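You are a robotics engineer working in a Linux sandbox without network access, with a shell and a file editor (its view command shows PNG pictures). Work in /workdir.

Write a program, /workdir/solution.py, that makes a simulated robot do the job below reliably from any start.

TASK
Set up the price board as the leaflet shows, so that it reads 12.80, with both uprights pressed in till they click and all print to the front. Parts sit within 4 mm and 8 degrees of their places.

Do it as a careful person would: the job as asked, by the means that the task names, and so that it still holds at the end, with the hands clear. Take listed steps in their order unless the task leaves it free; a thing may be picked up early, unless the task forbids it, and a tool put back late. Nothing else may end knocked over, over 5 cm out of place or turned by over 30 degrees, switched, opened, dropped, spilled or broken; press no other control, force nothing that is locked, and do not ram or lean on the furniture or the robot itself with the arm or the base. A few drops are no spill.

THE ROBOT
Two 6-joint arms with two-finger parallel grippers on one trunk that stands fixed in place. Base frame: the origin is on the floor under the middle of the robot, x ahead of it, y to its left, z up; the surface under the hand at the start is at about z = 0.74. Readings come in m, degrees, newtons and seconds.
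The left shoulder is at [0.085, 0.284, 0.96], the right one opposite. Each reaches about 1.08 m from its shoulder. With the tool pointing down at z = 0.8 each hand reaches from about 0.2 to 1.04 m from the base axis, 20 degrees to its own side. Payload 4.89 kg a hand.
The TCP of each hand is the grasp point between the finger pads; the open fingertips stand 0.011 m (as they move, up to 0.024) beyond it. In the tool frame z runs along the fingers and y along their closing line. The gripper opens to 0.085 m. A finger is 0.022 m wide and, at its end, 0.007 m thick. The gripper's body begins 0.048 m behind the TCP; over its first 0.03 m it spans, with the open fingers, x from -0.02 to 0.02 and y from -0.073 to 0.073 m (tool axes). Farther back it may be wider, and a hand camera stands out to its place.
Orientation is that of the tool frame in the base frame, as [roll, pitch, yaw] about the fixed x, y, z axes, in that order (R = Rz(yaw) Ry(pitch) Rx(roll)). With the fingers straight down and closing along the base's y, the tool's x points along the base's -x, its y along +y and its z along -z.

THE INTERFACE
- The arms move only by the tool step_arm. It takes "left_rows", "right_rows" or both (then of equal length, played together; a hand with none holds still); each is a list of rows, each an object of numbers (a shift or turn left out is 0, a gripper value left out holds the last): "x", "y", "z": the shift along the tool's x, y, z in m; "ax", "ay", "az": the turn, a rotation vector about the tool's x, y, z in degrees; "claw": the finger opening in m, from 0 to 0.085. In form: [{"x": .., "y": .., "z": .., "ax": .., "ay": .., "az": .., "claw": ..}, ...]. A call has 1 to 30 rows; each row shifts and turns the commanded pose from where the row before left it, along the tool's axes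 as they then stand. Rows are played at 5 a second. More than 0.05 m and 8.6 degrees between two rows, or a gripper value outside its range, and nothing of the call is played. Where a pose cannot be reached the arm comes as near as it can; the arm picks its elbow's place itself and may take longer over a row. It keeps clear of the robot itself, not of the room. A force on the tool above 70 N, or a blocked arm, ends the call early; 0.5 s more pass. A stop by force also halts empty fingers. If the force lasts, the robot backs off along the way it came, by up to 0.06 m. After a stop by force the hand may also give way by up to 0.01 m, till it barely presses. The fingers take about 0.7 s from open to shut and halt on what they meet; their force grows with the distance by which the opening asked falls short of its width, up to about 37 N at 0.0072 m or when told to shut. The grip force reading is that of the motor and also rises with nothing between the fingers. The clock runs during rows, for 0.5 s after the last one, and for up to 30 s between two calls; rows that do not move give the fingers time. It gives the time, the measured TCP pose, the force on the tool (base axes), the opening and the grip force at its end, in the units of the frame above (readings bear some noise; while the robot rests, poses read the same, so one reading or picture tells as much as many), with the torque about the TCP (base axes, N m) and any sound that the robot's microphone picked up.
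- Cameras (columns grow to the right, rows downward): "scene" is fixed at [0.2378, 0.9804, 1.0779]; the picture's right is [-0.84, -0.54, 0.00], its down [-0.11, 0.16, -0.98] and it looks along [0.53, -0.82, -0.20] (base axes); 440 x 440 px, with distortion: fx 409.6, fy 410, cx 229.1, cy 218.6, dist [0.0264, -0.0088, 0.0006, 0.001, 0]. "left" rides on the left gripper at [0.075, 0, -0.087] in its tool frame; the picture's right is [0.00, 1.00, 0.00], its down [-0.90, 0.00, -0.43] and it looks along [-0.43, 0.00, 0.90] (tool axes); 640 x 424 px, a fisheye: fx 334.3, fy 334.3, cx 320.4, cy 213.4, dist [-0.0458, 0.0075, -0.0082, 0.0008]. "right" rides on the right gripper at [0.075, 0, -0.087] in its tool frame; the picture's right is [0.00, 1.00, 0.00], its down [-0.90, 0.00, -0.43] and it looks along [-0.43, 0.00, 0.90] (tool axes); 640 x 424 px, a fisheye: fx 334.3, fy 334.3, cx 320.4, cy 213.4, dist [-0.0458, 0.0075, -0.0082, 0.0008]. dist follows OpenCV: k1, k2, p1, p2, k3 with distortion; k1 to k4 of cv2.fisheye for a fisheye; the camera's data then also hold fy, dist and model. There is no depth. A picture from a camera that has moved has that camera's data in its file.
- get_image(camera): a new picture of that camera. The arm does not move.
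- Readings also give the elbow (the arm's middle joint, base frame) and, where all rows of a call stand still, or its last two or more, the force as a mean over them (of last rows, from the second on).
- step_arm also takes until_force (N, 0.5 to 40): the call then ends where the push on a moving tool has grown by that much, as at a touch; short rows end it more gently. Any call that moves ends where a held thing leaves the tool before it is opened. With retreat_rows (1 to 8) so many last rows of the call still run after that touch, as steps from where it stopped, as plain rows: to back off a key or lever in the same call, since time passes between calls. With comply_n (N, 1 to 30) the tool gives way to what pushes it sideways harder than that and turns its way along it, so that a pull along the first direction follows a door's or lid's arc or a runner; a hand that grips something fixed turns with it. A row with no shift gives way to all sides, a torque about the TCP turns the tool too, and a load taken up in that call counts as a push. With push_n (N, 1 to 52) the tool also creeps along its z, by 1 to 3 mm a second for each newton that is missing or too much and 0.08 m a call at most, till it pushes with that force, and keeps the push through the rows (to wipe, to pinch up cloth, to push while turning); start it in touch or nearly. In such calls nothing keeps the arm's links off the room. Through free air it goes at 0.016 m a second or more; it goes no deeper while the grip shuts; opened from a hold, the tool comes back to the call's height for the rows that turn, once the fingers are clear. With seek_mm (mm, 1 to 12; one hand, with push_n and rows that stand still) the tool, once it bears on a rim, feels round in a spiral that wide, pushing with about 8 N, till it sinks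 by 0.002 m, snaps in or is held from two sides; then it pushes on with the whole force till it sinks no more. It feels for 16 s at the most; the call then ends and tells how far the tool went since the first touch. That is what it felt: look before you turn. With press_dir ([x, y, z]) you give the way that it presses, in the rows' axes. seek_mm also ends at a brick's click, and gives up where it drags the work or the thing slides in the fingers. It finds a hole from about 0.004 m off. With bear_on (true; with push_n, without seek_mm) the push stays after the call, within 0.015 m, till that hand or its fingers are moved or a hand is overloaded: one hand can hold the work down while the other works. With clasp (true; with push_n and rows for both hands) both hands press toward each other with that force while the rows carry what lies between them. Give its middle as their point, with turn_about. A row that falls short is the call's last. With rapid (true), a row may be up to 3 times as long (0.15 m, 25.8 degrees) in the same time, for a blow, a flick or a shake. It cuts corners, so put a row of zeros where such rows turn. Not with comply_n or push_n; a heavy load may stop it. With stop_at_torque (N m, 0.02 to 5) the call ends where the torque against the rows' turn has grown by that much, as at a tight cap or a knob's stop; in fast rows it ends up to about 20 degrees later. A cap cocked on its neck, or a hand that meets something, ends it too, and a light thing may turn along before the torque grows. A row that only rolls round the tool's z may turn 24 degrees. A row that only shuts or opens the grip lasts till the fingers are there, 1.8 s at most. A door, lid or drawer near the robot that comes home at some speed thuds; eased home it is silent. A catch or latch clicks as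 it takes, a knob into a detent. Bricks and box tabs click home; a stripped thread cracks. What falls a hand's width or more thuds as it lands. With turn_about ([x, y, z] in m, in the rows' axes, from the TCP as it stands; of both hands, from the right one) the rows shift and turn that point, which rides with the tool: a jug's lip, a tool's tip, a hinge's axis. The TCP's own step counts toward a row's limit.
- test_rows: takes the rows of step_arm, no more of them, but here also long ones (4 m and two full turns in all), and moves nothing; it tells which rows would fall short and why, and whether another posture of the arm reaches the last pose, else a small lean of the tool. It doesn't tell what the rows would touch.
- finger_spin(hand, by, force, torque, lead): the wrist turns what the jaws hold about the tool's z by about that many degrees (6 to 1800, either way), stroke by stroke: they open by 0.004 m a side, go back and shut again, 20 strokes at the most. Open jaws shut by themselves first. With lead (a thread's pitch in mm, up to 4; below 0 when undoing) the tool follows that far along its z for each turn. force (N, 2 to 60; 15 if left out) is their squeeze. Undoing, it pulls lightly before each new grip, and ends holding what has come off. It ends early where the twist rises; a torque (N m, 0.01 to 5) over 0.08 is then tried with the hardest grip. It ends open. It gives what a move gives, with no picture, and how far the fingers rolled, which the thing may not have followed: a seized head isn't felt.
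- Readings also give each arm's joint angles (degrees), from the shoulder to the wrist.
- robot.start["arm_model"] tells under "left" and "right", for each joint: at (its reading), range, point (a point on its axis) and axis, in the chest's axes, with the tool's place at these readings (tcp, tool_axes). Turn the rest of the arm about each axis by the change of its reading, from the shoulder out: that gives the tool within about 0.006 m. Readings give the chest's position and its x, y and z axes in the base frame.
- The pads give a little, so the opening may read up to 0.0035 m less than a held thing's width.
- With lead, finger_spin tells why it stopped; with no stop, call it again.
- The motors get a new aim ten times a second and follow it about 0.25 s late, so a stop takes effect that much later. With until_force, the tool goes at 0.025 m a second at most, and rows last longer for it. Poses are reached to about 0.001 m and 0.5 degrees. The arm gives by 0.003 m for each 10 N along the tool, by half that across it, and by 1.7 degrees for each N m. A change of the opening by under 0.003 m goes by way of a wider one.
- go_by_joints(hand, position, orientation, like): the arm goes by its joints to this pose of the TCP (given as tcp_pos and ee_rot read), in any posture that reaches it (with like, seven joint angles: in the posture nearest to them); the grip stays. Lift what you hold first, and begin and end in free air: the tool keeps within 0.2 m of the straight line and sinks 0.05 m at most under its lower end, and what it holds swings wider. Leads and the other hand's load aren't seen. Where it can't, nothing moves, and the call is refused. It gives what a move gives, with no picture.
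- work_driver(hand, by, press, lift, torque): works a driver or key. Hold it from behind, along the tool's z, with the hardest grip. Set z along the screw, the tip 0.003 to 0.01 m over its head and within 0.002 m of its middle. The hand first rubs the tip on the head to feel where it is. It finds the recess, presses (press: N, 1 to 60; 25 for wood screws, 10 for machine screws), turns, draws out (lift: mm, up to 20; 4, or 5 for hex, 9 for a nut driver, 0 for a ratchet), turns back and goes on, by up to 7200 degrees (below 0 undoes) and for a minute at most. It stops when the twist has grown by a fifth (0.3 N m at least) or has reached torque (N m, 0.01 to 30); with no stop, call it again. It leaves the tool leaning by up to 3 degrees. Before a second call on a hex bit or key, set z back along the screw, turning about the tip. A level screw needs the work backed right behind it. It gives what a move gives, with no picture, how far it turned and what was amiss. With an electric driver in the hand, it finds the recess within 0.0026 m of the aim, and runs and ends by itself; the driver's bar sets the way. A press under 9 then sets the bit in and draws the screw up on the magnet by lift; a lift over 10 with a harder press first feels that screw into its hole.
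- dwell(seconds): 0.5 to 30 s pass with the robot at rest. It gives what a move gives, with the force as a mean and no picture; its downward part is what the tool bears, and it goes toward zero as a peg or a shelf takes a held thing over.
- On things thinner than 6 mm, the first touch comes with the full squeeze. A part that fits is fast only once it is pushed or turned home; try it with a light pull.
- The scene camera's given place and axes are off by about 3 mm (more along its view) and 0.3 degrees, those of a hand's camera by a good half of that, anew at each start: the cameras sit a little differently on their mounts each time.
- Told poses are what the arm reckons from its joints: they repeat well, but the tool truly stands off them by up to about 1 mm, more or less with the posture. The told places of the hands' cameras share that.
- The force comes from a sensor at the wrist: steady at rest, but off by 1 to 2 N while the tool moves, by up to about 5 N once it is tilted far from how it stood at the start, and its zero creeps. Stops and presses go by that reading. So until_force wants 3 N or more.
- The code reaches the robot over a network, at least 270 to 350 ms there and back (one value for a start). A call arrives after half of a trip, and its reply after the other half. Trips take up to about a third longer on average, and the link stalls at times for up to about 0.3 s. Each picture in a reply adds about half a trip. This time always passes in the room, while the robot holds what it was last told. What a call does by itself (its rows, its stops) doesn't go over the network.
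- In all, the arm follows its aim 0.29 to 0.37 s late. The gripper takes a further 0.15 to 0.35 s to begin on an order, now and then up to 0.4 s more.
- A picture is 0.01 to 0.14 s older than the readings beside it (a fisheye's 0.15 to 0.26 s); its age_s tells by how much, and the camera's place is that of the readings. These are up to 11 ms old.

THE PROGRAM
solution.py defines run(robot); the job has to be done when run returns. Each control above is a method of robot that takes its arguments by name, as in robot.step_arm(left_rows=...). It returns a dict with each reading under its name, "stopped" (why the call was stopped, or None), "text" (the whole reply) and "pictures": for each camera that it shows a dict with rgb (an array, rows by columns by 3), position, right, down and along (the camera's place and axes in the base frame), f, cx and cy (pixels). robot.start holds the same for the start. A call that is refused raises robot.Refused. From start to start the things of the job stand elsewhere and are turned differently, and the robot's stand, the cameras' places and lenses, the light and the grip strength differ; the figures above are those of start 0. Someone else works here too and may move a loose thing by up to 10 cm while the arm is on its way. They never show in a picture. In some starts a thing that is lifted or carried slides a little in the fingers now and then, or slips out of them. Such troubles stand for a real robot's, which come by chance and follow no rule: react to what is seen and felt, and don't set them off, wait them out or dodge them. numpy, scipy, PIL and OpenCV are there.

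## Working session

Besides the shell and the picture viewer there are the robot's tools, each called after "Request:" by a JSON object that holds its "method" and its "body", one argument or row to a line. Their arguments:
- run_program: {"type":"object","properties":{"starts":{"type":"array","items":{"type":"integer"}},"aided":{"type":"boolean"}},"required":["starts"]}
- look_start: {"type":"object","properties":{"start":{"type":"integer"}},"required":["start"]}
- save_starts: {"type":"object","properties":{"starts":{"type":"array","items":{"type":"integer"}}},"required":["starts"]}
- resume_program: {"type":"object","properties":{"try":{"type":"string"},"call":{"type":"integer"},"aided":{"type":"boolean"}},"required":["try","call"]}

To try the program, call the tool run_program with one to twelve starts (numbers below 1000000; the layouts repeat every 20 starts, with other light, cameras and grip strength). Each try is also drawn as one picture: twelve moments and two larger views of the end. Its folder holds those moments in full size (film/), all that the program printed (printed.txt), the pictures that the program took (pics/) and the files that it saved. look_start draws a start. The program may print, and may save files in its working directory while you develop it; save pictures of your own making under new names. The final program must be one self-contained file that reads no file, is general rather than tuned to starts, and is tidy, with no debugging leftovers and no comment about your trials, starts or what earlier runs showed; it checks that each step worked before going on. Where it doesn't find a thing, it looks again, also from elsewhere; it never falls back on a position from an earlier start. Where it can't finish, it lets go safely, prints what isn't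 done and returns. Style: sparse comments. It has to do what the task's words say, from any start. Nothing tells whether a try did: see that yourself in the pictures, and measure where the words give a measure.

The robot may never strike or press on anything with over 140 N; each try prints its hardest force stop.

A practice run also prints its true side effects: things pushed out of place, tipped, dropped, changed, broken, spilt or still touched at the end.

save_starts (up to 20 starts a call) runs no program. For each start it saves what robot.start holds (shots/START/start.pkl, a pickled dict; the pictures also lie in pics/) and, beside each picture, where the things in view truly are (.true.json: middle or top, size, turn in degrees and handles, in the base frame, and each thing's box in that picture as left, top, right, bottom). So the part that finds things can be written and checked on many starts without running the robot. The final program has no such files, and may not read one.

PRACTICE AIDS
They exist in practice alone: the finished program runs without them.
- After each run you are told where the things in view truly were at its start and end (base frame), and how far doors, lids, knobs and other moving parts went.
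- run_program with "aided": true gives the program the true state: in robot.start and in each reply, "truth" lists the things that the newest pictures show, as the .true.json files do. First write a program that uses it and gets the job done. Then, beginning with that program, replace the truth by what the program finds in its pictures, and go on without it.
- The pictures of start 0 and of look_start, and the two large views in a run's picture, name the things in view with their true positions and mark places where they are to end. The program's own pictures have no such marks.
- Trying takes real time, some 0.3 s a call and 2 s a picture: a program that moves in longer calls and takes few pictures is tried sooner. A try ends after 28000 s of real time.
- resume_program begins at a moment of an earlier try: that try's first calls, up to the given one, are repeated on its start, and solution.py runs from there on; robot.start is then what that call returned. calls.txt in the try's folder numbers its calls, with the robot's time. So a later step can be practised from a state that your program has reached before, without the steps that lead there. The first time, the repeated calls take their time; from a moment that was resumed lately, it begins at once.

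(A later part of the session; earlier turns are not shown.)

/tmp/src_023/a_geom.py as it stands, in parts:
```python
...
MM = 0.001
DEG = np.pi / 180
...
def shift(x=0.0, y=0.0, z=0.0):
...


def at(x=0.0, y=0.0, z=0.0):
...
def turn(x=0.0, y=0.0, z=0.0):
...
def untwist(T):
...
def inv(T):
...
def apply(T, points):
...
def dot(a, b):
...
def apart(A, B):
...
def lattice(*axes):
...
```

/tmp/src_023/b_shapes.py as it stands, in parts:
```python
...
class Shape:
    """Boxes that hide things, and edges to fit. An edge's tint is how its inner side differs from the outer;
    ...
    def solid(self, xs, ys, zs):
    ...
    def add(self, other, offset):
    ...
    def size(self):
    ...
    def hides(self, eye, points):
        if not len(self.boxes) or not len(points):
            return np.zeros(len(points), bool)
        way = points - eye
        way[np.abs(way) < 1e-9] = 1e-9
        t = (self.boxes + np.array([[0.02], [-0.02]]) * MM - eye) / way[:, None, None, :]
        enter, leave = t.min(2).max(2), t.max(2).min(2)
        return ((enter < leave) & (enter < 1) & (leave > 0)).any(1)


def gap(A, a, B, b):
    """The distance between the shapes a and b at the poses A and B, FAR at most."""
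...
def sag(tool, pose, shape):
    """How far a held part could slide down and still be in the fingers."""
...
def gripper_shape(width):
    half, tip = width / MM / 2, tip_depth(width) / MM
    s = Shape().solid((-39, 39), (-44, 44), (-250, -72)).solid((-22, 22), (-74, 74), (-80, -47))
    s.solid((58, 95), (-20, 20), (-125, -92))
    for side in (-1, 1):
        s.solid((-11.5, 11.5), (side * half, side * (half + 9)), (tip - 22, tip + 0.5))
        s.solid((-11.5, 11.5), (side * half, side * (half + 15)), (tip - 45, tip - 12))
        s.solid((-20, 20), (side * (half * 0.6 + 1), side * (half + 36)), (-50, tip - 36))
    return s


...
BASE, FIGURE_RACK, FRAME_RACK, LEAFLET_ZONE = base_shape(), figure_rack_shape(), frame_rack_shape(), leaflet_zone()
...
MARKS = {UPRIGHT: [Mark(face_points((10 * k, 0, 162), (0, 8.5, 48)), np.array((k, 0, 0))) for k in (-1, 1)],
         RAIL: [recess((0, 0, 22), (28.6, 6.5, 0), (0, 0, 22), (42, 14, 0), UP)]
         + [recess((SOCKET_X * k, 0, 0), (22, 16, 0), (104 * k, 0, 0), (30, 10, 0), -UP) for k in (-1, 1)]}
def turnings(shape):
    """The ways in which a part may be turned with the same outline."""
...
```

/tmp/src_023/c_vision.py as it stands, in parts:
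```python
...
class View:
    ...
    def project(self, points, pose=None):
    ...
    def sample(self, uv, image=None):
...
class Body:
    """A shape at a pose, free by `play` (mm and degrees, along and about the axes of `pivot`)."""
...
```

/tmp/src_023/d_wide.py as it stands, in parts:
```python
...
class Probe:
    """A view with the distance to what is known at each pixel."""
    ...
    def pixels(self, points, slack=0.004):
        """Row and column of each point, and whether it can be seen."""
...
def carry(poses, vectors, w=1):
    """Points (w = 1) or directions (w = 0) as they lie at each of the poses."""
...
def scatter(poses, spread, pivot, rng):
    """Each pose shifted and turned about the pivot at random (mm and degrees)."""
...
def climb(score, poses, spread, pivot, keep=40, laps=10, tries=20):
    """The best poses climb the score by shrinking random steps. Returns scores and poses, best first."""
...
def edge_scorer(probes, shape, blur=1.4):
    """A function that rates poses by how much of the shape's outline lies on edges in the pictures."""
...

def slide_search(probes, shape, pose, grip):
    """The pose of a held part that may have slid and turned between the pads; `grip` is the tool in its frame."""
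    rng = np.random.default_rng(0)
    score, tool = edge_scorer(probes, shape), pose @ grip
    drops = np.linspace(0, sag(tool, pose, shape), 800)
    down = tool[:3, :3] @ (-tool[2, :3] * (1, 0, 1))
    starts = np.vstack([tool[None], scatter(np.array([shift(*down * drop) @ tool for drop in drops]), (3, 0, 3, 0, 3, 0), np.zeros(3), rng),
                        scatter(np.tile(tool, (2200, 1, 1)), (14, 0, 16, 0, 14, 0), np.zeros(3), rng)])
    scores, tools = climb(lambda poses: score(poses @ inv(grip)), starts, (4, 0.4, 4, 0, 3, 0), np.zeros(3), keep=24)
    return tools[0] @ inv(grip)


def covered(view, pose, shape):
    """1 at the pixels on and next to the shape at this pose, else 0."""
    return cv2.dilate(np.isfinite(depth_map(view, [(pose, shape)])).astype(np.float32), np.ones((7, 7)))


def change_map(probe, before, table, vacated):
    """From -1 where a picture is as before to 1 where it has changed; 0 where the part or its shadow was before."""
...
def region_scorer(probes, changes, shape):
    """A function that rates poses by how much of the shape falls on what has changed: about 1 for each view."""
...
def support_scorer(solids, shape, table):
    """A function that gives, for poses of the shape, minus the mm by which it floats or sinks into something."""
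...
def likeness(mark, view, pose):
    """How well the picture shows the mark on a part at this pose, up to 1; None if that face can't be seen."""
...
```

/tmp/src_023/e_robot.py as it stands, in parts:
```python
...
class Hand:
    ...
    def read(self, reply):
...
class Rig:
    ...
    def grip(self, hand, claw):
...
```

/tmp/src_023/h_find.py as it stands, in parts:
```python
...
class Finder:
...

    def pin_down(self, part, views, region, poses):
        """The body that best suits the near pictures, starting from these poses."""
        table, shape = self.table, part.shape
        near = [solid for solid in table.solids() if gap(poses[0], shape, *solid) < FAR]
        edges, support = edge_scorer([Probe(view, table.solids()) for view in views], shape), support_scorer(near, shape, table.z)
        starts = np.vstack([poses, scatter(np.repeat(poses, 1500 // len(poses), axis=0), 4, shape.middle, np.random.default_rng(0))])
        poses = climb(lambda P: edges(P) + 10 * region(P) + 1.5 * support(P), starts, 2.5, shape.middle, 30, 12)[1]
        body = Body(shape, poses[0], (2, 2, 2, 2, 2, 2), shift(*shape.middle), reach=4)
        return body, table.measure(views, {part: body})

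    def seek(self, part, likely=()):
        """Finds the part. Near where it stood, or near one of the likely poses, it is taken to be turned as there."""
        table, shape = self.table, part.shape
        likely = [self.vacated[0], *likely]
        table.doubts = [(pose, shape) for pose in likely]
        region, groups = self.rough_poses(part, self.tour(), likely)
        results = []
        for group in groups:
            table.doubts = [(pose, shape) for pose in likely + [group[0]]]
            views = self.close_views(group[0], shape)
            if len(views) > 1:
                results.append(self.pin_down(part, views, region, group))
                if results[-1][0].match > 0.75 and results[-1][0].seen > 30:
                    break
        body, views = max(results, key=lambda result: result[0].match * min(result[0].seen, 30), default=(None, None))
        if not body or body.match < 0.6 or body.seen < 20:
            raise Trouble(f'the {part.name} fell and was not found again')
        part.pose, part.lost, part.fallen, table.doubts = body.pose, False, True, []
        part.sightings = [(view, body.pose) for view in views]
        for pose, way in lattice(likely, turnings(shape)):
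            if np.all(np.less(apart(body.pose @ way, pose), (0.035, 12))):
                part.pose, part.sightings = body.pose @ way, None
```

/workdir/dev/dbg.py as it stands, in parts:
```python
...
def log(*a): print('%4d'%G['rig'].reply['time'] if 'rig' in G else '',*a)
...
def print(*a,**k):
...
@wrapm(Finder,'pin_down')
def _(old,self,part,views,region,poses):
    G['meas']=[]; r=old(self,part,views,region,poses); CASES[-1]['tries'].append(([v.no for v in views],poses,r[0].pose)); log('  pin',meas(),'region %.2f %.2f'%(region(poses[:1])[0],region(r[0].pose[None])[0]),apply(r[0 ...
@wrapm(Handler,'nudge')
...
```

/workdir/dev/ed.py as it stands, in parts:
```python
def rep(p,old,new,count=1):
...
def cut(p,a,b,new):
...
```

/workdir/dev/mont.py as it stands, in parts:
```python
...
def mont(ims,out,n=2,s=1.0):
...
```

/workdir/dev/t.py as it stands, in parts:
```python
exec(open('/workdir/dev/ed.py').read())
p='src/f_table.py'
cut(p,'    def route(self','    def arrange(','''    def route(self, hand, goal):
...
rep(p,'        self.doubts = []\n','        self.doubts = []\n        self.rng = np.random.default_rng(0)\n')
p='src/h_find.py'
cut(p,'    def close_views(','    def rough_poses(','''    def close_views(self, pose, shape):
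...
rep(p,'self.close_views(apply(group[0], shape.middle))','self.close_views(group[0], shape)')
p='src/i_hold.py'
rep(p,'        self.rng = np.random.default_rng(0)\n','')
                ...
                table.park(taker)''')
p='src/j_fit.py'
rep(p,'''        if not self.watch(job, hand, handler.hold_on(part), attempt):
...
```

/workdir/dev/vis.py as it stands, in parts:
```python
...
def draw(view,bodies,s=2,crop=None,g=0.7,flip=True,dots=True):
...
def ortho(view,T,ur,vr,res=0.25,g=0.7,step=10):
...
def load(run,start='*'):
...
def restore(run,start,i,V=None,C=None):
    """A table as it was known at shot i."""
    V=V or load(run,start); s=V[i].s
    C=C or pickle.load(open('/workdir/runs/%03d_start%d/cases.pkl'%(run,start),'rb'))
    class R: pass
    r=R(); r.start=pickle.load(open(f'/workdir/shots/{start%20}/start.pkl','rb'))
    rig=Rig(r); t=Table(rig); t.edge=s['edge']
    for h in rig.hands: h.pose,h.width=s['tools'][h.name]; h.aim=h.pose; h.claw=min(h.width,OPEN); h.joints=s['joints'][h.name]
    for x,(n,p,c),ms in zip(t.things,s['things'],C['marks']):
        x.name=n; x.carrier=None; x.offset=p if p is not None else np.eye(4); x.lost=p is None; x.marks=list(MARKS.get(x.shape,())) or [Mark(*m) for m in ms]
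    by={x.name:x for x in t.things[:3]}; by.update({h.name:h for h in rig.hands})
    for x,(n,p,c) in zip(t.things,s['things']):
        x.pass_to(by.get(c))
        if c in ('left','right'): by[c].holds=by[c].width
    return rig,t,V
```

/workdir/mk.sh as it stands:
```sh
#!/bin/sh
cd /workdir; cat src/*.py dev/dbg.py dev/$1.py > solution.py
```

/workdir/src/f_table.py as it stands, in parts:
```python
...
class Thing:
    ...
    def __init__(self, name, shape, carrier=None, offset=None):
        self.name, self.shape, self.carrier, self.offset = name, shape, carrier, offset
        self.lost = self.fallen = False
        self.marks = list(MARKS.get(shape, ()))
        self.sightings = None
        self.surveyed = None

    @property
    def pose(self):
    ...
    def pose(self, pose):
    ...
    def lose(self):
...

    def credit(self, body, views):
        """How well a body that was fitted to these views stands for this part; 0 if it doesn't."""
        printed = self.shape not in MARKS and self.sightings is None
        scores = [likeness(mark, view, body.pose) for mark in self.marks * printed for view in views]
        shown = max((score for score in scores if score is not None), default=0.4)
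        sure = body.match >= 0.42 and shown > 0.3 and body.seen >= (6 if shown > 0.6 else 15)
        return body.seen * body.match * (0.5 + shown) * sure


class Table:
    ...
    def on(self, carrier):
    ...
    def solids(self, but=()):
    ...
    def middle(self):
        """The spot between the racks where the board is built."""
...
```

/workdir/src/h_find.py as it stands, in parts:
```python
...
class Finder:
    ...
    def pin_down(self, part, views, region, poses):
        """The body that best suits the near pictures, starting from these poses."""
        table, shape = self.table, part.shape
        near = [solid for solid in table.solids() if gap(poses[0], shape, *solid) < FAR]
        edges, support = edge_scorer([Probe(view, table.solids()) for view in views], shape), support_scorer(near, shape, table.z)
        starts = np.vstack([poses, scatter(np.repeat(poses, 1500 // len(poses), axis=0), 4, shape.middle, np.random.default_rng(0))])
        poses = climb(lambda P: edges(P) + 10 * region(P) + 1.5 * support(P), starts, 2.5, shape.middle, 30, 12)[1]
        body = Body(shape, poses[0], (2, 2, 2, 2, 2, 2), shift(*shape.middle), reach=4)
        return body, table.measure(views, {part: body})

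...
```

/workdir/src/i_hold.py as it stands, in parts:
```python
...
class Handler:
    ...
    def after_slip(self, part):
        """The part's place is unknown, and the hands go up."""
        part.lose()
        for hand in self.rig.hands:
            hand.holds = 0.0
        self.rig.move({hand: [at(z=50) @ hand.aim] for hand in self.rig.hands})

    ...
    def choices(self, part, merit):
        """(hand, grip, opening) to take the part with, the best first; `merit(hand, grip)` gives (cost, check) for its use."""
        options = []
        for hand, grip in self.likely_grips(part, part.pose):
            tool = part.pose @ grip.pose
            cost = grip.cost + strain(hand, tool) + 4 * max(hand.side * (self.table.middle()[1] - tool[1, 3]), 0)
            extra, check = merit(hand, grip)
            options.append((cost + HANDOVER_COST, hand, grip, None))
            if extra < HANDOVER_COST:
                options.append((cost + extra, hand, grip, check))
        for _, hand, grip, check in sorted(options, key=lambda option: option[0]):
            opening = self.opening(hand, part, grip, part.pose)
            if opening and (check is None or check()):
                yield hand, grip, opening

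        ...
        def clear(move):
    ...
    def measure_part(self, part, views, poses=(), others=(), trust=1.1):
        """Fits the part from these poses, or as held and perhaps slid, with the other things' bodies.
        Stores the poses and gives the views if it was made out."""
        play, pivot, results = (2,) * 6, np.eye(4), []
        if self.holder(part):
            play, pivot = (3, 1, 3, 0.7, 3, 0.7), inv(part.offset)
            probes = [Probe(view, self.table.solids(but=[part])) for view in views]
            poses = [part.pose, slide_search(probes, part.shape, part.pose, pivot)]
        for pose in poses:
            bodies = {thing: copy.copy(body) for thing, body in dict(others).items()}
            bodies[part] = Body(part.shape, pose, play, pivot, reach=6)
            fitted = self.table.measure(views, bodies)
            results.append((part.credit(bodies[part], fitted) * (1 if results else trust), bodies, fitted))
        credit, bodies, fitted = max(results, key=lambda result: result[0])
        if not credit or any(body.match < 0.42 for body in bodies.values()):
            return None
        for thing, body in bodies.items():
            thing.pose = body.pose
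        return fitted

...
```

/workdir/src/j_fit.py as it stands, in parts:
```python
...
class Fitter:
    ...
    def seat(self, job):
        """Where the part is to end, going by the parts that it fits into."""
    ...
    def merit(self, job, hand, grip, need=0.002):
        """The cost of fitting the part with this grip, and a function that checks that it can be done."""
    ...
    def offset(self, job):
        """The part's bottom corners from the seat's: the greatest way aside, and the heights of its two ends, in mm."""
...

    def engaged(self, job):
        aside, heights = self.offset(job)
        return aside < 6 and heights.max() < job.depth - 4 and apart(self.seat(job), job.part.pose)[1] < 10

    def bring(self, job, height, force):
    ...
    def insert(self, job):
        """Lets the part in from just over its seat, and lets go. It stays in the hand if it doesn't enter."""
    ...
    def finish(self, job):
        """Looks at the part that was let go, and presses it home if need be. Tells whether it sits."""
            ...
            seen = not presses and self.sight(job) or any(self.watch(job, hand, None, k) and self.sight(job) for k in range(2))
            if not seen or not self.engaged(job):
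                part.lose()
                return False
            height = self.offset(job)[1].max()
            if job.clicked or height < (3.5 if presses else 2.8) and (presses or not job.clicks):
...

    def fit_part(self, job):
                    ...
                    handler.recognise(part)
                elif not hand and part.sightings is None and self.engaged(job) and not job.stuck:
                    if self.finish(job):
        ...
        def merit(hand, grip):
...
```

View /workdir/v/a.png

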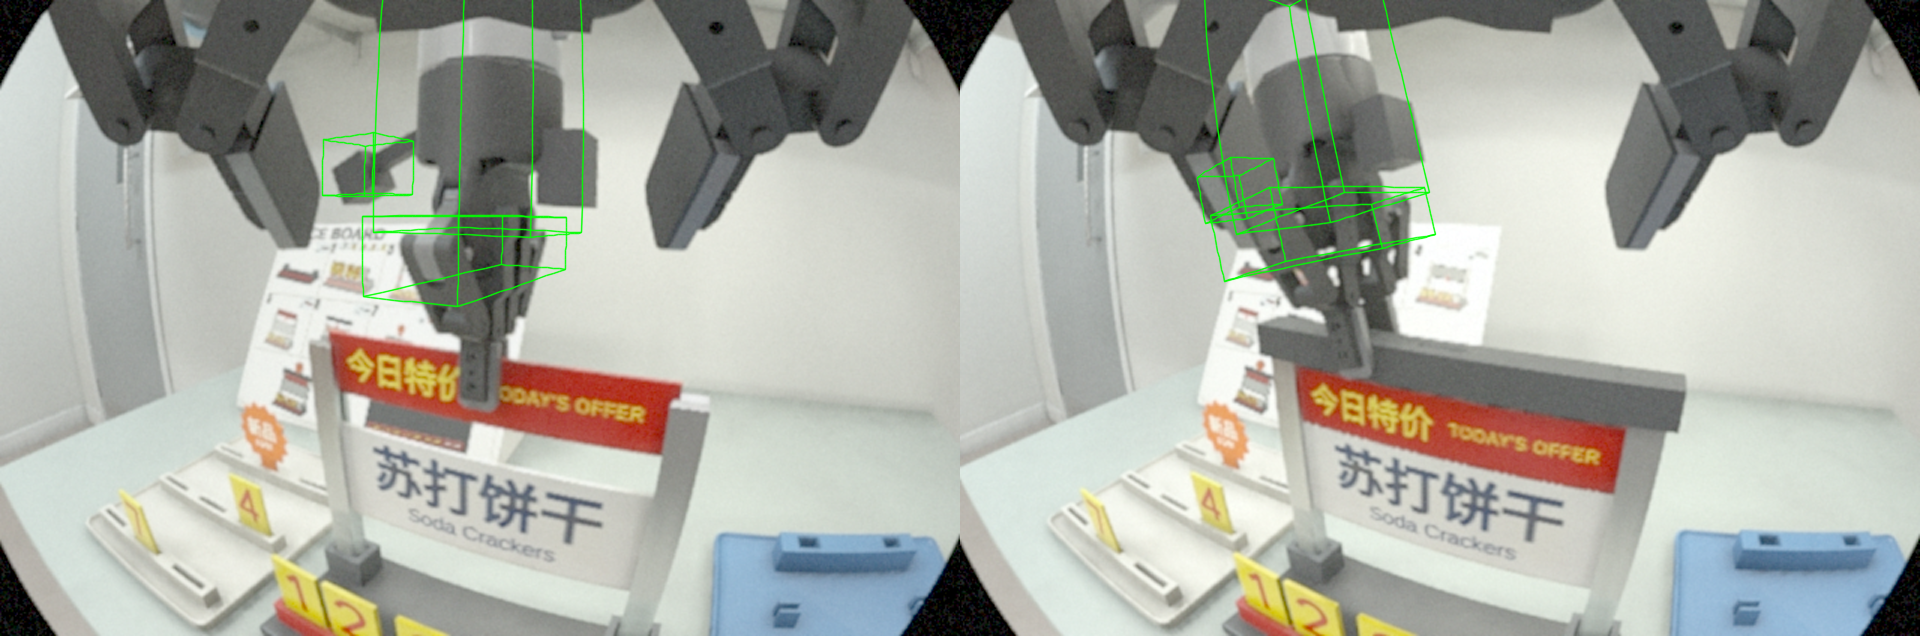

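```bash
cd /workdir && cat > /tmp/a.py <<'E'
exec(open('/workdir/dev/vis.py').read())
cands=[]
for run,st in ((24,29),(24,24),(24,28),(23,111),(23,31),(17,37)):
  V=load(run,st)
  for i,v in enumerate(V):
    o='left' if v.s['hand']=='right' else 'right'; T=v.s['tools'][o][0]
    P=apply(T,[(-0.06,0,-0.08),(-0.06,0,-0.125)]); e=apply(inv(T),v.pose[:3,3])-(-0.05,0,-0.1)
    u=copy.copy(v); u.screens=[s for s,n in zip(v.screens,v.s['tools']) if n!=o]
    if u.clear(P).all() and np.linalg.norm(e)<0.4: cands.append((v,T,e,run,st,i))
  del V
print(len(cands))
side=sorted(cands,key=lambda c:-abs(c[2][1])/np.linalg.norm(c[2]))[:2]
back=sorted(cands,key=lambda c:c[2][0]/np.linalg.norm(c[2]))[:2]
ims=[]
for v,T,e,*k in side:
    print(k,e); ims.append(ortho(v,T@at(y=np.sign(e[1])*15)@turn(x=180),(-90,110),(40,170),0.3,0.5))
for v,T,e,*k in back:
    print(k,e); ims.append(ortho(v,T@at(x=-60)@turn(z=90)@turn(x=180),(-100,100),(40,170),0.3,0.5))
E
sed -i 's/U,V,0\*U/U,V,0*U/' dev/vis.py; cat >> /tmp/a.py <<'E'
def orth(v,T,axis,val,ur,zr,res=0.3):
    U,Z=np.meshgrid(np.arange(*ur,res),np.arange(*zr,res)); P=np.stack([U,0*U+val,Z] if axis=='y' else [0*U+val,U,Z],-1)*MM
    im=v.sample(v.project(apply(T,P)))[:,:,::-1]; im=np.ascontiguousarray((255*np.clip(im/255,0,1)**0.5).astype(np.uint8))
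    for u in range(ur[0],ur[1],10): x=int((u-ur[0])/res); cv2.line(im,(x,0),(x,8),(0,255,0)); cv2.putText(im,str(u),(x-10,20),0,0.35,(0,255,0))
    for z in range(zr[0],zr[1],10): y=int((z-zr[0])/res); cv2.line(im,(0,y),(8,y),(0,255,0)); cv2.putText(im,str(z),(10,y+4),0,0.35,(0,255,0))
    return im
a=[orth(v,T,'y',np.sign(e[1])*15,(-100,110),(-170,-40)) for v,T,e,*k in side]; b=[orth(v,T,'x',-60,(-100,110),(-170,-40)) for v,T,e,*k in back]
cv2.imwrite('/workdir/v/a.png',np.vstack([np.hstack(a),np.hstack(b)]))
E
python3 /tmp/a.py
```

```text
16
[17, 37, 132] [-0.02  0.25  0.04]
[17, 37, 130] [-0.02  0.25  0.05]
[24, 29, 135] [-0.17 -0.03  0.18]
[23, 31, 13] [-0.17 -0.13  0.25]
```

View /workdir/v/a.png

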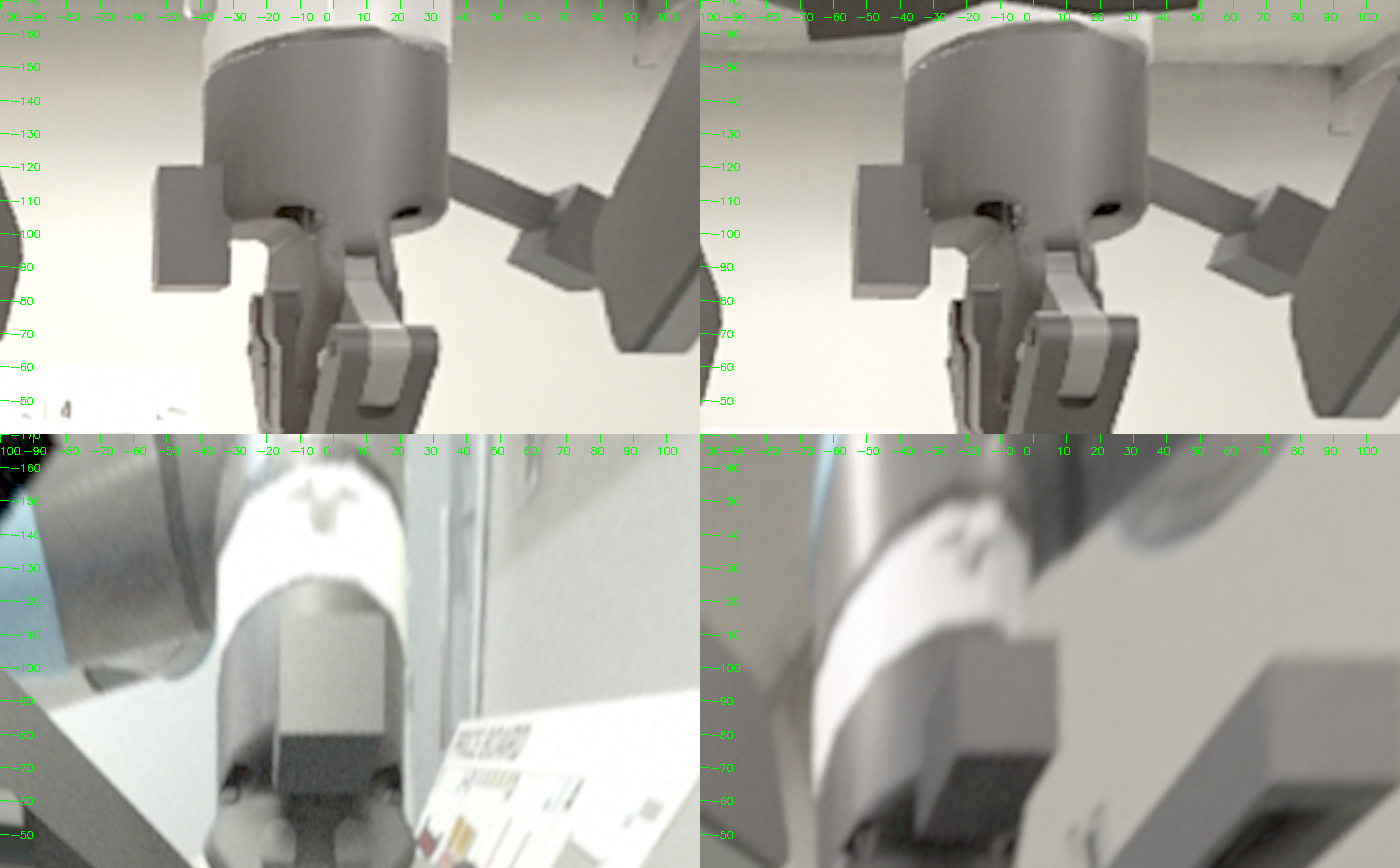

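```bash
cd /workdir && python3 - <<'E'
import sys; sys.path.insert(0,'dev')
from ed import *
rep('src/b_shapes.py',"""    s = Shape().solid((-39, 39), (-44, 44), (-250, -72)).solid((-22, 22), (-74, 74), (-80, -47))
    s.solid((58, 95), (-20, 20), (-125, -92))
""","""    s = Shape().solid((-39, 39), (-44, 44), (-250, -92)).solid((-22, 22), (-74, 74), (-100, -47))
    s.solid((38, 95), (-20, 20), (-125, -81)).solid((-56, -30), (-17, 17), (-122, -81))
""")
rep('src/b_shapes.py',"(enter < 1) & (leave > 0)","(enter < 1) & (enter > 0)")
cut('src/d_wide.py',"def slide_search(","def covered(",'''def print_scorer(probes, marks, near):
    """A function that rates poses round `near` by how well the pictures show the printed marks, up to 1 for each."""
    rng, samples = np.random.default_rng(0), []
    for mark in marks:
        points = rng.choice(mark.points, 200)
        kernel = np.exp(-0.5 * (cdist(points, mark.points) / 0.002) ** 2)
        samples.append((points, mark.normal, kernel @ mark.shades / kernel.sum(1, keepdims=True)))
    blurs = [0.0023 * probe.view.focal[0] / np.linalg.norm(near[:3, 3] - probe.eye) for probe in probes]
    images = [np.log(cv2.GaussianBlur(probe.view.rgb, (0, 0), blur) + 15) for probe, blur in zip(probes, blurs)]

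    def score(poses):
        total = np.zeros(len(poses))
        for (probe, image), (points, normal, wanted) in lattice(zip(probes, images), samples):
            to_eye = probe.eye - carry(poses, points.mean(0)[None])[:, 0]
            facing = dot(poses[:, :3, :3] @ normal, to_eye) > 0.3 * np.linalg.norm(to_eye, axis=1)
            _, index, seen = probe.pixels(carry(poses[facing], points))
            weight = seen[..., None] / np.maximum(seen.sum(1), 1)[:, None, None]
            a, b = (np.sqrt(weight) * (v - (weight * v).sum(1, keepdims=True)) for v in (wanted, image[index]))
            aa, ab, bb = (dot(u, v).sum(1) for u, v in ((a, a), (a, b), (b, b)))
            total[facing] += seen.mean(1) * (np.maximum(ab, 0) ** 2 / (aa * (bb + 0.09 * aa) + 1e-9))
        return total
    return score


def part_scorer(probes, part, near):
    """A function that rates a part's poses round `near` by its outline and its print."""
    edges, prints = edge_scorer(probes, part.shape), print_scorer(probes, part.prints(), near)
    ways = turnings(part.shape) if part.lost or part.sightings is not None else [np.eye(4)]
    return lambda poses: edges(poses) + 25 * np.max([prints(poses @ way) for way in ways], axis=0)


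def slide_search(probes, part):
    """The pose of a held part that may have slid and turned between the pads."""
    rng, tool, centre = np.random.default_rng(0), part.carrier.pose, np.zeros(3)
    score = part_scorer(probes, part, part.pose)
    down = tool[:3, :3] @ (-tool[2, :3] * (1, 0, 1))
    drops = np.array([shift(*down * drop) @ tool for drop in np.linspace(0, sag(tool, part.pose, part.shape), 800)])
    starts = np.vstack([tool[None], scatter(drops, (3, 0, 3, 0, 3, 0), centre, rng),
                        scatter(np.tile(tool, (2200, 1, 1)), (14, 0, 16, 0, 14, 0), centre, rng)])
    tools = climb(lambda poses: score(poses @ part.offset), starts, (4, 0.4, 4, 0, 3, 0), centre, keep=24)[1]
    return tools[0] @ part.offset


''')
rep('src/i_hold.py',"slide_search(probes, part.shape, part.pose, pivot)","slide_search(probes, part)")
rep('src/f_table.py',"""    def credit(self, body, views):
        \"\"\"How well a body that was fitted to these views stands for this part; 0 if it doesn't.\"\"\"
        printed = self.shape not in MARKS and self.sightings is None
        scores = [likeness(mark, view, body.pose) for mark in self.marks * printed for view in views]
""","""    def prints(self):
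        return [] if self.shape in MARKS else self.marks

    def credit(self, body, views):
        \"\"\"How well a body that was fitted to these views stands for this part; 0 if it doesn't.\"\"\"
        scores = [likeness(mark, view, body.pose) for mark in self.prints() for view in views if self.sightings is None]
""")
rep('src/f_table.py',"""        self.sightings = None
        self.surveyed = None
""","""        self.sightings = None
        self.surveyed = None
        self.misses = []
""")
rep('src/h_find.py',"""        edges, support = edge_scorer([Probe(view, table.solids()) for view in views], shape), support_scorer(near, shape, table.z)
""","""        looks = part_scorer([Probe(view, table.solids()) for view in views], part, poses[0])
        support = support_scorer(near, shape, table.z)
""")
rep('src/h_find.py',"climb(lambda P: edges(P) + 10 * region(P) + 1.5 * support(P)","climb(lambda P: looks(P) + 10 * region(P) + 1.5 * support(P)")
rep('src/i_hold.py',"""            extra, check = merit(hand, grip)
""","""            cost += sum(3 * np.all(np.less(apart(tool, miss), (0.03, 20))) for miss in part.misses)
            extra, check = merit(hand, grip)
""")
rep('src/i_hold.py',"""                    break
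        else:
            part.lose()
""","""                    break
        else:
            part.misses.append(part.pose @ grip.pose)
            part.lose()
""")
rep('src/j_fit.py',"""    def engaged(self, job):
        aside, heights = self.offset(job)
        return aside < 6 and heights.max() < job.depth - 4 and apart(self.seat(job), job.part.pose)[1] < 10
""","""    def engaged(self, job, slack=1.0):
        aside, heights = self.offset(job)
        return aside < 6 * slack and heights.max() < job.depth - 4 and apart(self.seat(job), job.part.pose)[1] < 10 * slack
""")
rep('src/j_fit.py',"and self.engaged(job) and not job.stuck:","and self.engaged(job, 2) and not job.stuck:")
rep('src/j_fit.py',"""            if not seen or not self.engaged(job):
                part.lose()
""","""            if not seen or not self.engaged(job):
                job.stuck = part.fallen
                part.lose()
""")
E
cat > dev/ps.py <<'E'
# slide_search from disturbed poses on recorded sights
exec(open('/workdir/dev/vis.py').read())
import time
rng=np.random.default_rng(1); W=float(os.environ.get('W',25))
_ps=print_scorer
def print_scorer(*a):
    f=_ps(*a); return lambda P:f(P)*W/25
res={}
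for run,st in eval(sys.argv[1]):
    V=load(run,st); C=pickle.load(open('/workdir/runs/%03d_start%d/cases.pkl'%(run,st),'rb')); done=set()
    for i,v in enumerate(V[:-3]):
        if not v.s['tag'].startswith('sight') or v.s['hand']!='left' or V[i+1].s['hand']!='right' or not V[i+2].s['tag'].startswith('sight'): continue
        rig,t,_=restore(run,st,i+2,V,C); P=[p for h in rig.hands for p in t.on(h)]
        if not P or not P[0].prints(): continue
        key=(P[0].name,sum(k[0]==P[0].name for k in done))
        if key[1]>1: continue
        done.add(key); off=P[0].offset; idx=t.things.index(P[0]); rig,t,_=restore(run,st,i,V,C); p=t.things[idx]
        if p.carrier not in rig.hands: continue
        p.offset=off; true=p.pose; probes=[Probe(u,t.solids(but=[p])) for u in V[i:i+2]]
        for k in range(3):
            d=at(rng.normal()*9,0,-rng.uniform(-5,15))@turn(y=rng.normal()*8) if k else np.eye(4)
            p.offset=d@off; t0=time.process_time(); T=slide_search(probes,p); e=apart(true@shift(*p.shape.middle),T@shift(*p.shape.middle))
            res.setdefault(p.name[:4],[]).append((e[0]/MM,e[1],time.process_time()-t0))
for k,r in res.items(): r=np.array(r); print(k,len(r),'bad',((r[:,0]>3)|(r[:,1]>4)).sum(),'med',np.median(r,0),'max',r.max(0))
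E
export OMP_NUM_THREADS=1 OPENBLAS_NUM_THREADS=1
(W=0 python3 dev/ps.py "[(24,24),(17,37),(17,23)]" > /tmp/p0.txt 2>&1 &  W=25 python3 dev/ps.py "[(24,24),(17,37),(17,23)]" > /tmp/p1.txt 2>&1; wait); cat /tmp/p0.txt /tmp/p1.txt
```

```text
unit 18 bad 1 med [0.69 1.2  1.1 ] max [36.1   1.97  1.18]
tile 72 bad 0 med [0.88 0.49 1.08] max [2.73 2.92 1.17]
name 18 bad 3 med [0.56 0.34 1.2 ] max [11.51  2.63  1.28]
offe 18 bad 0 med [1.22 0.1  1.02] max [1.75 0.31 1.17]
star 12 bad 0 med [0.79 1.48 0.75] max [1.28 2.44 0.96]
unit 18 bad 1 med [0.73 1.06 1.02] max [28.19  1.62  1.23]
tile 72 bad 0 med [0.86 0.57 1.07] max [2.82 3.3  1.17]
name 18 bad 0 med [0.46 0.18 1.18] max [1.04 0.92 1.28]
offe 18 bad 0 med [1.03 0.16 0.99] max [1.52 0.33 1.17]
star 12 bad 0 med [0.78 1.4  0.75] max [1.16 2.15 0.82]
```

```bash
cd /workdir && export OMP_NUM_THREADS=1 OPENBLAS_NUM_THREADS=1; cat > /tmp/a.py <<'E'
exec(open('/workdir/dev/vis.py').read())
V=load(24,28); C=pickle.load(open('/workdir/runs/024_start28/cases.pkl','rb'))
for i in (122,124,126,131):
    rig,t,_=restore(24,28,i,V,C); p=t.name_panel; P=p.pose; f=Fitter(t)
    r=f.handler.measure_part(p,V[i:i+2],others={t.base:Body(BASE,t.base.pose,(0.8,0.8,0.3,0.1,0.1,0.3),reach=4)})
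    print(i,bool(r),untwist(inv(P)@p.pose)/np.repeat([MM,DEG],3),[likeness(p.marks[0],v,p.pose) for v in V[i:i+2]])
for run,st in ((24,28),(24,29),(24,31),(24,24)):
  V=load(run,st); C=pickle.load(open('/workdir/runs/%03d_start%d/cases.pkl'%(run,st),'rb'))
  for c in C['cases'][:3 if st!=31 else 1]:
    nos,poses,old=c['tries'][0]; rig,t,_=restore(run,st,nos[0],V,C); p=t.things[c['index']]; p.lost=True; f=Fitter(t)
    f.finder.before=[V[k] for k in c['before']]; f.finder.vacated=(c['vacated'],p.shape)
    probes=[Probe(v,t.solids()) for v in V[c['first']:c['first']+4]]
    region=region_scorer(probes,[change_map(a,b,t.z,f.finder.vacated) for a,b in zip(probes,f.finder.before)],p.shape)
    b,vs=f.finder.pin_down(p,[V[k] for k in nos],region,poses)
    print(st,p.name,'%.2f/%d'%(b.match,b.seen),apply(b.pose,p.shape.middle)/MM,b.pose[2,:3],'old',apply(old,p.shape.middle)/MM,old[2,:3])
E
python3 /tmp/a.py > /tmp/p0.txt 2>&1 & python3 dev/fk.py "[0,3,7,12]" | grep -v watch > /tmp/p1.txt 2>&1; wait; cat /tmp/p0.txt /tmp/p1.txt
```

```text
122 True [10.14 -0.88  0.73 -0.06  0.43  0.1 ] [None, np.float64(0.9051127117005702)]
124 False [-0. -0.  0. -0.  0.  0.] [None, np.float64(0.022491738874695567)]
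126 False [ 0.  0.  0. -0.  0.  0.] [None, np.float64(0.026361625443713173)]
131 False [ 0.  0.  0. -0.  0.  0.] [None, np.float64(0.026156567543891573)]
28 name panel 0.97/151 [778.23 109.11 862.47] [-0.    0.01 -1.  ] old [778.44 108.72 861.94] [-0.    0.01 -1.  ]
29 name panel 0.85/193 [704.8   42.57 962.62] [-0.1  -0.03  0.99] old [704.77  42.64 962.78] [-0.1  -0.03  0.99]
29 offer panel 0.97/117 [ 657.32 -319.74  754.2 ] [ 0.03  1.   -0.01] old [ 657.46 -319.69  754.47] [0.03 1.   0.02]
29 top rail 0.87/200 [ 652.38 -122.91  765.03] [-0.02  1.   -0.01] old [ 652.38 -122.91  765.03] [-0.02  1.   -0.01]
31 name panel 0.82/129 [706.34   4.33 862.39] [-0.81 -0.06 -0.58] old [706.38   4.28 862.23] [-0.81 -0.06 -0.58]
24 name panel 0.99/167 [696.91  54.26 862.47] [-0. -0. -1.] old [697.01  50.7  862.09] [-0. -0. -1.]
24 offer panel 0.95/196 [ 672.07 -246.48  768.12] [-0.   0.1  1. ] old [ 672.08 -246.51  768.08] [-0.   0.1  1. ]
24 top rail 0.95/246 [ 636.87 -159.93  761.47] [-0.03  0.01  1.  ] old [ 636.87 -159.93  761.47] [-0.03  0.01  1.  ]
0 10.9s 1723
    unit t:l c[0 1 0] d[ 0.  0. -1.] p[ 0.  0. 59.]
    figure:l c[0 1 0] d[ 0.  0. -1.] p[ 0.  0. 59.]
    uprigh:r c[-1  0  0] d[ 0.   0.7 -0.7] p[  0. -18. 110.]
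    name p:r c[ 0 -1  0] d[ 0.  0. -1.] p[ 0.  0. 67.]
    offer :r c[ 0 -1  0] d[ 0.  0. -1.] p[ 0.  0. 33.]
    top ra:r c[ 0 -1  0] d[ 0.  0. -1.] p[ 0.  0. 28.]
    star:l c[0 1 0] d[ 0.  0. -1.] p[ 0.  0. 75.]
3 7.9s 1735
    name p:r c[ 0 -1  0] d[ 0.  0. -1.] p[12.  0. 67.]
7 7.7s 1854
    top ra:r c[0 1 0] d[ 0.  0. -1.] p[ 0.  0. 28.]
12 8.4s 1730
```

```bash
cd /workdir && export OMP_NUM_THREADS=1 OPENBLAS_NUM_THREADS=1; cat > /tmp/a.py <<'E'
exec(open('/workdir/dev/vis.py').read())
run,st=24,28
V=load(run,st); C=pickle.load(open('/workdir/runs/%03d_start%d/cases.pkl'%(run,st),'rb'))
c=C['cases'][0]
nos,poses,old=c['tries'][0]; rig,t,_=restore(run,st,nos[0],V,C); p=t.things[c['index']]; p.lost=True; f=Fitter(t)
f.finder.before=[V[k] for k in c['before']]; f.finder.vacated=(c['vacated'],p.shape)
probes=[Probe(v,t.solids()) for v in V[c['first']:c['first']+4]]
region=region_scorer(probes,[change_map(a,b,t.z,f.finder.vacated) for a,b in zip(probes,f.finder.before)],p.shape)
pr=[Probe(V[k],t.solids()) for k in nos]; e=edge_scorer(pr,p.shape); ps=print_scorer(pr,p.marks,poses[0]); sup=support_scorer(t.solids(),p.shape,t.z)
seat=c['likely'][0]; P=np.array([seat@at(x,0,0) for x in range(-14,15,2)])
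print(apply(seat,p.shape.middle)/MM,len(poses)); print(e(P),ps(P),region(P),sup(P),sep='\n')
print(carry(poses,p.shape.middle[None])[:,0][::3]/MM)
E
python3 /tmp/a.py
```

```text
[778.1   98.23 860.79] 12
[40.5  37.76 41.58 38.21 31.62 35.15 35.91 33.52 36.27 36.77 35.51 38.95 39.94 41.19 35.18]
[0.04 0.03 0.05 0.09 0.17 0.33 0.46 0.46 0.35 0.19 0.08 0.04 0.03 0.03 0.03]
[0.85 0.9  0.94 0.96 0.97 0.94 0.87 0.91 0.94 0.96 0.98 0.94 0.89 0.95 0.91]
[-0.65 -2.65 -4.56 -4.58 -4.6  -4.62 -4.64 -4.4  -4.58 -4.56 -4.54 -4.52 -4.53 -2.87 -0.87]
[[777.01 105.29 860.91]
 [776.54 106.61 863.2 ]
 [779.3  106.03 866.25]
 [796.14 108.47 836.84]]
```

```bash
cd /workdir && python3 - <<'E'
import sys; sys.path.insert(0,'dev')
from ed import *
rep('src/d_wide.py',"edges(poses) + 25 * np.max(","edges(poses) + 40 * np.max(")
rep('src/d_wide.py',"""    starts = np.vstack([tool[None], scatter(drops, (3, 0, 3, 0, 3, 0), centre, rng),
                        scatter(np.tile(tool, (2200, 1, 1)), (14, 0, 16, 0, 14, 0), centre, rng)])
""","""    starts = np.vstack([tool[None], scatter(drops, (3, 0, 3, 0, 3, 0), centre, rng)]
                       + [scatter(np.tile(tool, (2000, 1, 1)), spread, centre, rng)
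                          for spread in ((12, 0, 16, 0, 14, 0), (130 * part.shape.size.max(), 0, 12, 0, 4, 0))])
""")
rep('src/h_find.py',"""    def pin_down(self, part, views, region, poses):
        \"\"\"The body that best suits the near pictures, starting from these poses.\"\"\"
        table, shape = self.table, part.shape
""","""    def pin_down(self, part, views, region, poses, likely):
        \"\"\"The body that best suits the near pictures, starting from these poses. At a likely pose a slot holds it.\"\"\"
        table, shape, likely = self.table, part.shape, np.array(likely)
""")
cut('src/h_find.py',"        starts = np.vstack([poses, scatter(np.repeat(poses, 1500","        body = Body(shape, poses[0], (2, 2","""
        def score(P):
            off = carry(P, shape.middle[None]) - carry(likely, shape.middle[None])[:, 0]
            slotted = (np.linalg.norm(off * (1, 1, 0.35), axis=-1) < 0.004).any(1)
            return looks(P) + 10 * region(P) + 1.5 * support(P) * ~slotted

        starts = scatter(np.repeat(poses, 1500 // len(poses), axis=0), 4, shape.middle, np.random.default_rng(0))
        likely_near = [pose for pose in likely if gap(poses[0], shape, pose, shape) < 0.01]
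        poses = climb(score, np.array([*poses, *likely_near, *starts]), 2.5, shape.middle, 30, 12)[1]
""")
rep('src/h_find.py',"self.pin_down(part, views, region, group)","self.pin_down(part, views, region, group, likely)")
rep('dev/dbg.py',"def _(old,self,part,views,region,poses):","def _(old,self,part,views,region,poses,likely):")
rep('dev/dbg.py',"r=old(self,part,views,region,poses);","r=old(self,part,views,region,poses,likely);")
rep('dev/ps.py',"            res.setdefault","            if e[0]>0.004: print(run,st,i,p.name,untwist(d)/np.repeat([MM,DEG],3),untwist(inv(true)@T)/np.repeat([MM,DEG],3))\n            res.setdefault")
E
cat > dev/pd.py <<'E'
# pin_down again on recorded falls
exec(open('/workdir/dev/vis.py').read())
for run,st in eval(sys.argv[1]):
  V=load(run,st); C=pickle.load(open('/workdir/runs/%03d_start%d/cases.pkl'%(run,st),'rb')); last=None
  for c in C['cases']:
    if 'pose' not in c or not c['tries']: continue
    nos,poses,old=min(c['tries'],key=lambda k:np.linalg.norm(apply(k[2],(0,0,.02))-apply(c['pose'],(0,0,.02))) if 0 else 0); rig,t,_=restore(run,st,nos[0],V,C); p=t.things[c['index']]; p.lost=True; f=Fitter(t)
    mid=apply(old,p.shape.middle)
    if last is not None and np.linalg.norm(mid-last)<0.003: continue
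    last=mid
    f.finder.before=[V[k] for k in c['before']]; f.finder.vacated=(c['vacated'],p.shape)
    probes=[Probe(v,t.solids()) for v in V[c['first']:c['first']+4]]
    region=region_scorer(probes,[change_map(a,b,t.z,f.finder.vacated) for a,b in zip(probes,f.finder.before)],p.shape)
    b,vs=f.finder.pin_down(p,[V[k] for k in nos],region,poses,[c['vacated']]+c['likely'])
    print(run,st,p.name,'%.2f/%d'%(b.match,b.seen),apply(b.pose,p.shape.middle)/MM,b.pose[2,:3],'moved',(apply(b.pose,p.shape.middle)-mid)/MM,old[2,:3],flush=True)
E
export OMP_NUM_THREADS=1 OPENBLAS_NUM_THREADS=1
(python3 dev/pd.py "[(24,28),(24,29),(24,24),(24,31),(18,24),(18,28),(18,31),(17,22)]" > /tmp/p0.txt 2>&1 &  python3 dev/ps.py "[(24,24),(17,37),(17,23)]" > /tmp/p1.txt 2>&1; wait); cat /tmp/p0.txt /tmp/p1.txt
```

```text
24 28 name panel 0.99/148 [778.82  99.83 861.52] [-0.    0.01 -1.  ] moved [ 0.37 -8.89 -0.42] [-0.    0.01 -1.  ]
24 29 name panel 0.85/194 [704.78  42.58 962.75] [-0.1  -0.03  0.99] moved [ 0.01 -0.05 -0.03] [-0.1  -0.03  0.99]
24 29 offer panel 0.98/124 [ 657.36 -319.71  754.24] [-0.03 -1.   -0.  ] moved [-0.1  -0.01 -0.23] [0.03 1.   0.02]
24 29 top rail 0.87/200 [ 652.38 -122.91  765.03] [-0.02  1.   -0.01] moved [0. 0. 0.] [-0.02  1.   -0.01]
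24 29 star 0.62/20 [704.16  44.89 991.68] [ 0.02 -0.15  0.99] moved [-0.29 -1.22  0.03] [-0.01 -0.15  0.99]
24 29 star 0.66/42 [733.16  35.72 756.56] [0.   1.   0.03] moved [0. 0. 0.] [0.   1.   0.03]
24 24 name panel 1.00/158 [697.33  66.59 861.93] [-0. -0. -1.] moved [ 0.32 15.89 -0.15] [-0. -0. -1.]
24 24 offer panel 0.95/196 [ 672.08 -246.49  768.06] [-0.   0.1  1. ] moved [ 0.    0.02 -0.02] [-0.   0.1  1. ]
24 24 top rail 0.95/246 [ 636.87 -159.93  761.47] [-0.03  0.01  1.  ] moved [0. 0. 0.] [-0.03  0.01  1.  ]
24 24 star 0.72/21 [695.11  65.86 991.57] [-0.02 -0.07  1.  ] moved [-4.9   0.24 -0.55] [-0.01  0.06  1.  ]
24 31 name panel 0.83/131 [706.37   4.26 862.29] [ 0.81  0.06 -0.58] moved [-0.01 -0.02  0.06] [-0.81 -0.06 -0.58]
24 31 name panel 0.16/29 [ 509.11 -180.43 1094.74] [-0.89 -0.34 -0.31] moved [0. 0. 0.] [-0.89 -0.34 -0.31]
24 31 name panel 0.85/131 [706.29   4.35 862.45] [ 0.81 -0.06  0.58] moved [-0.05  0.2   0.25] [ 0.81 -0.06  0.58]
24 31 name panel 0.62/91 [709.66  -2.01 850.78] [ 0.82  0.06 -0.57] moved [-0.1   0.29  0.53] [ 0.82  0.06 -0.57]
24 31 name panel 0.84/149 [709.44 -13.06 862.51] [-0.   -0.01 -1.  ] moved [-0.73 -5.36  1.92] [ 0.01  0.   -1.  ]
18 24 name panel 1.00/7 [ 746.86 -299.65  740.68] [-0.   -1.   -0.02] moved [-23.56 -60.52  -8.08] [-0.    0.99 -0.17]
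18 31 name panel 0.00/0 [ 769.98 -323.88  740.83] [-0.  1.  0.] moved [-9.73  8.39 -0.06] [ 0.  1. -0.]
18 31 offer panel 0.99/209 [ 689.77 -351.1   769.11] [0.   0.01 1.  ] moved [ 0.04  0.02 -0.02] [0.   0.01 1.  ]
18 31 top rail 0.93/258 [ 586.4  -230.68  765.05] [-0.    1.    0.01] moved [0. 0. 0.] [-0.    1.    0.01]
17 22 name panel 0.85/194 [ 835.99 -269.35  786.45] [-0.    0.08  1.  ] moved [0.   0.06 0.01] [-0.    0.08  1.  ]
17 23 17 unit tile [0. 0. 0. 0. 0. 0.] [-0.59 -0.95  2.4  -0.09 10.04  0.01]
17 23 17 unit tile [ 4.44  0.    4.66  0.   -7.46  0.  ] [-1.44 -0.67  2.4  -0.1  10.78  0.01]
17 23 17 unit tile [ 25.84   0.   -11.98   0.    -9.11   0.  ] [-19.37  -0.77  10.59  -0.1   11.24   0.02]
unit 18 bad 3 med [0.71 1.28 1.01] max [16.34 11.24  1.07]
tile 72 bad 0 med [0.9  0.45 1.01] max [2.66 3.12 1.09]
name 18 bad 0 med [0.56 0.15 1.14] max [1.01 0.82 1.21]
offe 18 bad 0 med [0.82 0.14 1.05] max [1.65 0.27 1.11]
star 12 bad 0 med [0.96 1.43 1.05] max [1.19 2.5  1.06]
```

```bash
cd /workdir && export OMP_NUM_THREADS=1 OPENBLAS_NUM_THREADS=1; cat > /tmp/a.py <<'E'
exec(open('/workdir/dev/vis.py').read())
run,st,i=17,23,17
V=load(run,st); C=pickle.load(open('/workdir/runs/%03d_start%d/cases.pkl'%(run,st),'rb'))
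rig,t,_=restore(run,st,i+2,V,C); off=t.unit.offset; rig,t,_=restore(run,st,i,V,C); p=t.unit; p.offset=off
pr=[Probe(u,t.solids(but=[p])) for u in V[i:i+2]]; T=slide_search(pr,p); P=np.array([p.pose,T])
print(edge_scorer(pr,p.shape)(P),print_scorer(pr,p.marks,T)(P),[likeness(p.marks[0],V[i+1],Q) for Q in P])
m=p.marks[0]; im=np.zeros((70,44,3)); im[69-(m.points[:,2]/MM).round().astype(int),(m.points[:,0]/MM+22).round().astype(int)]=np.exp(m.shades)[:,::-1]
ims=[draw(V[i+1],[Body(p.shape,Q)],s=5,crop=True) for Q in P]+[cv2.resize(im.clip(0,255).astype(np.uint8),None,fx=6,fy=6)]
mont(ims,'/workdir/v/a.png',3,1)
E
python3 /tmp/a.py
```

```text
[11.83 11.44] [0.   0.38] [None, np.float64(0.14976108101518457)]
```

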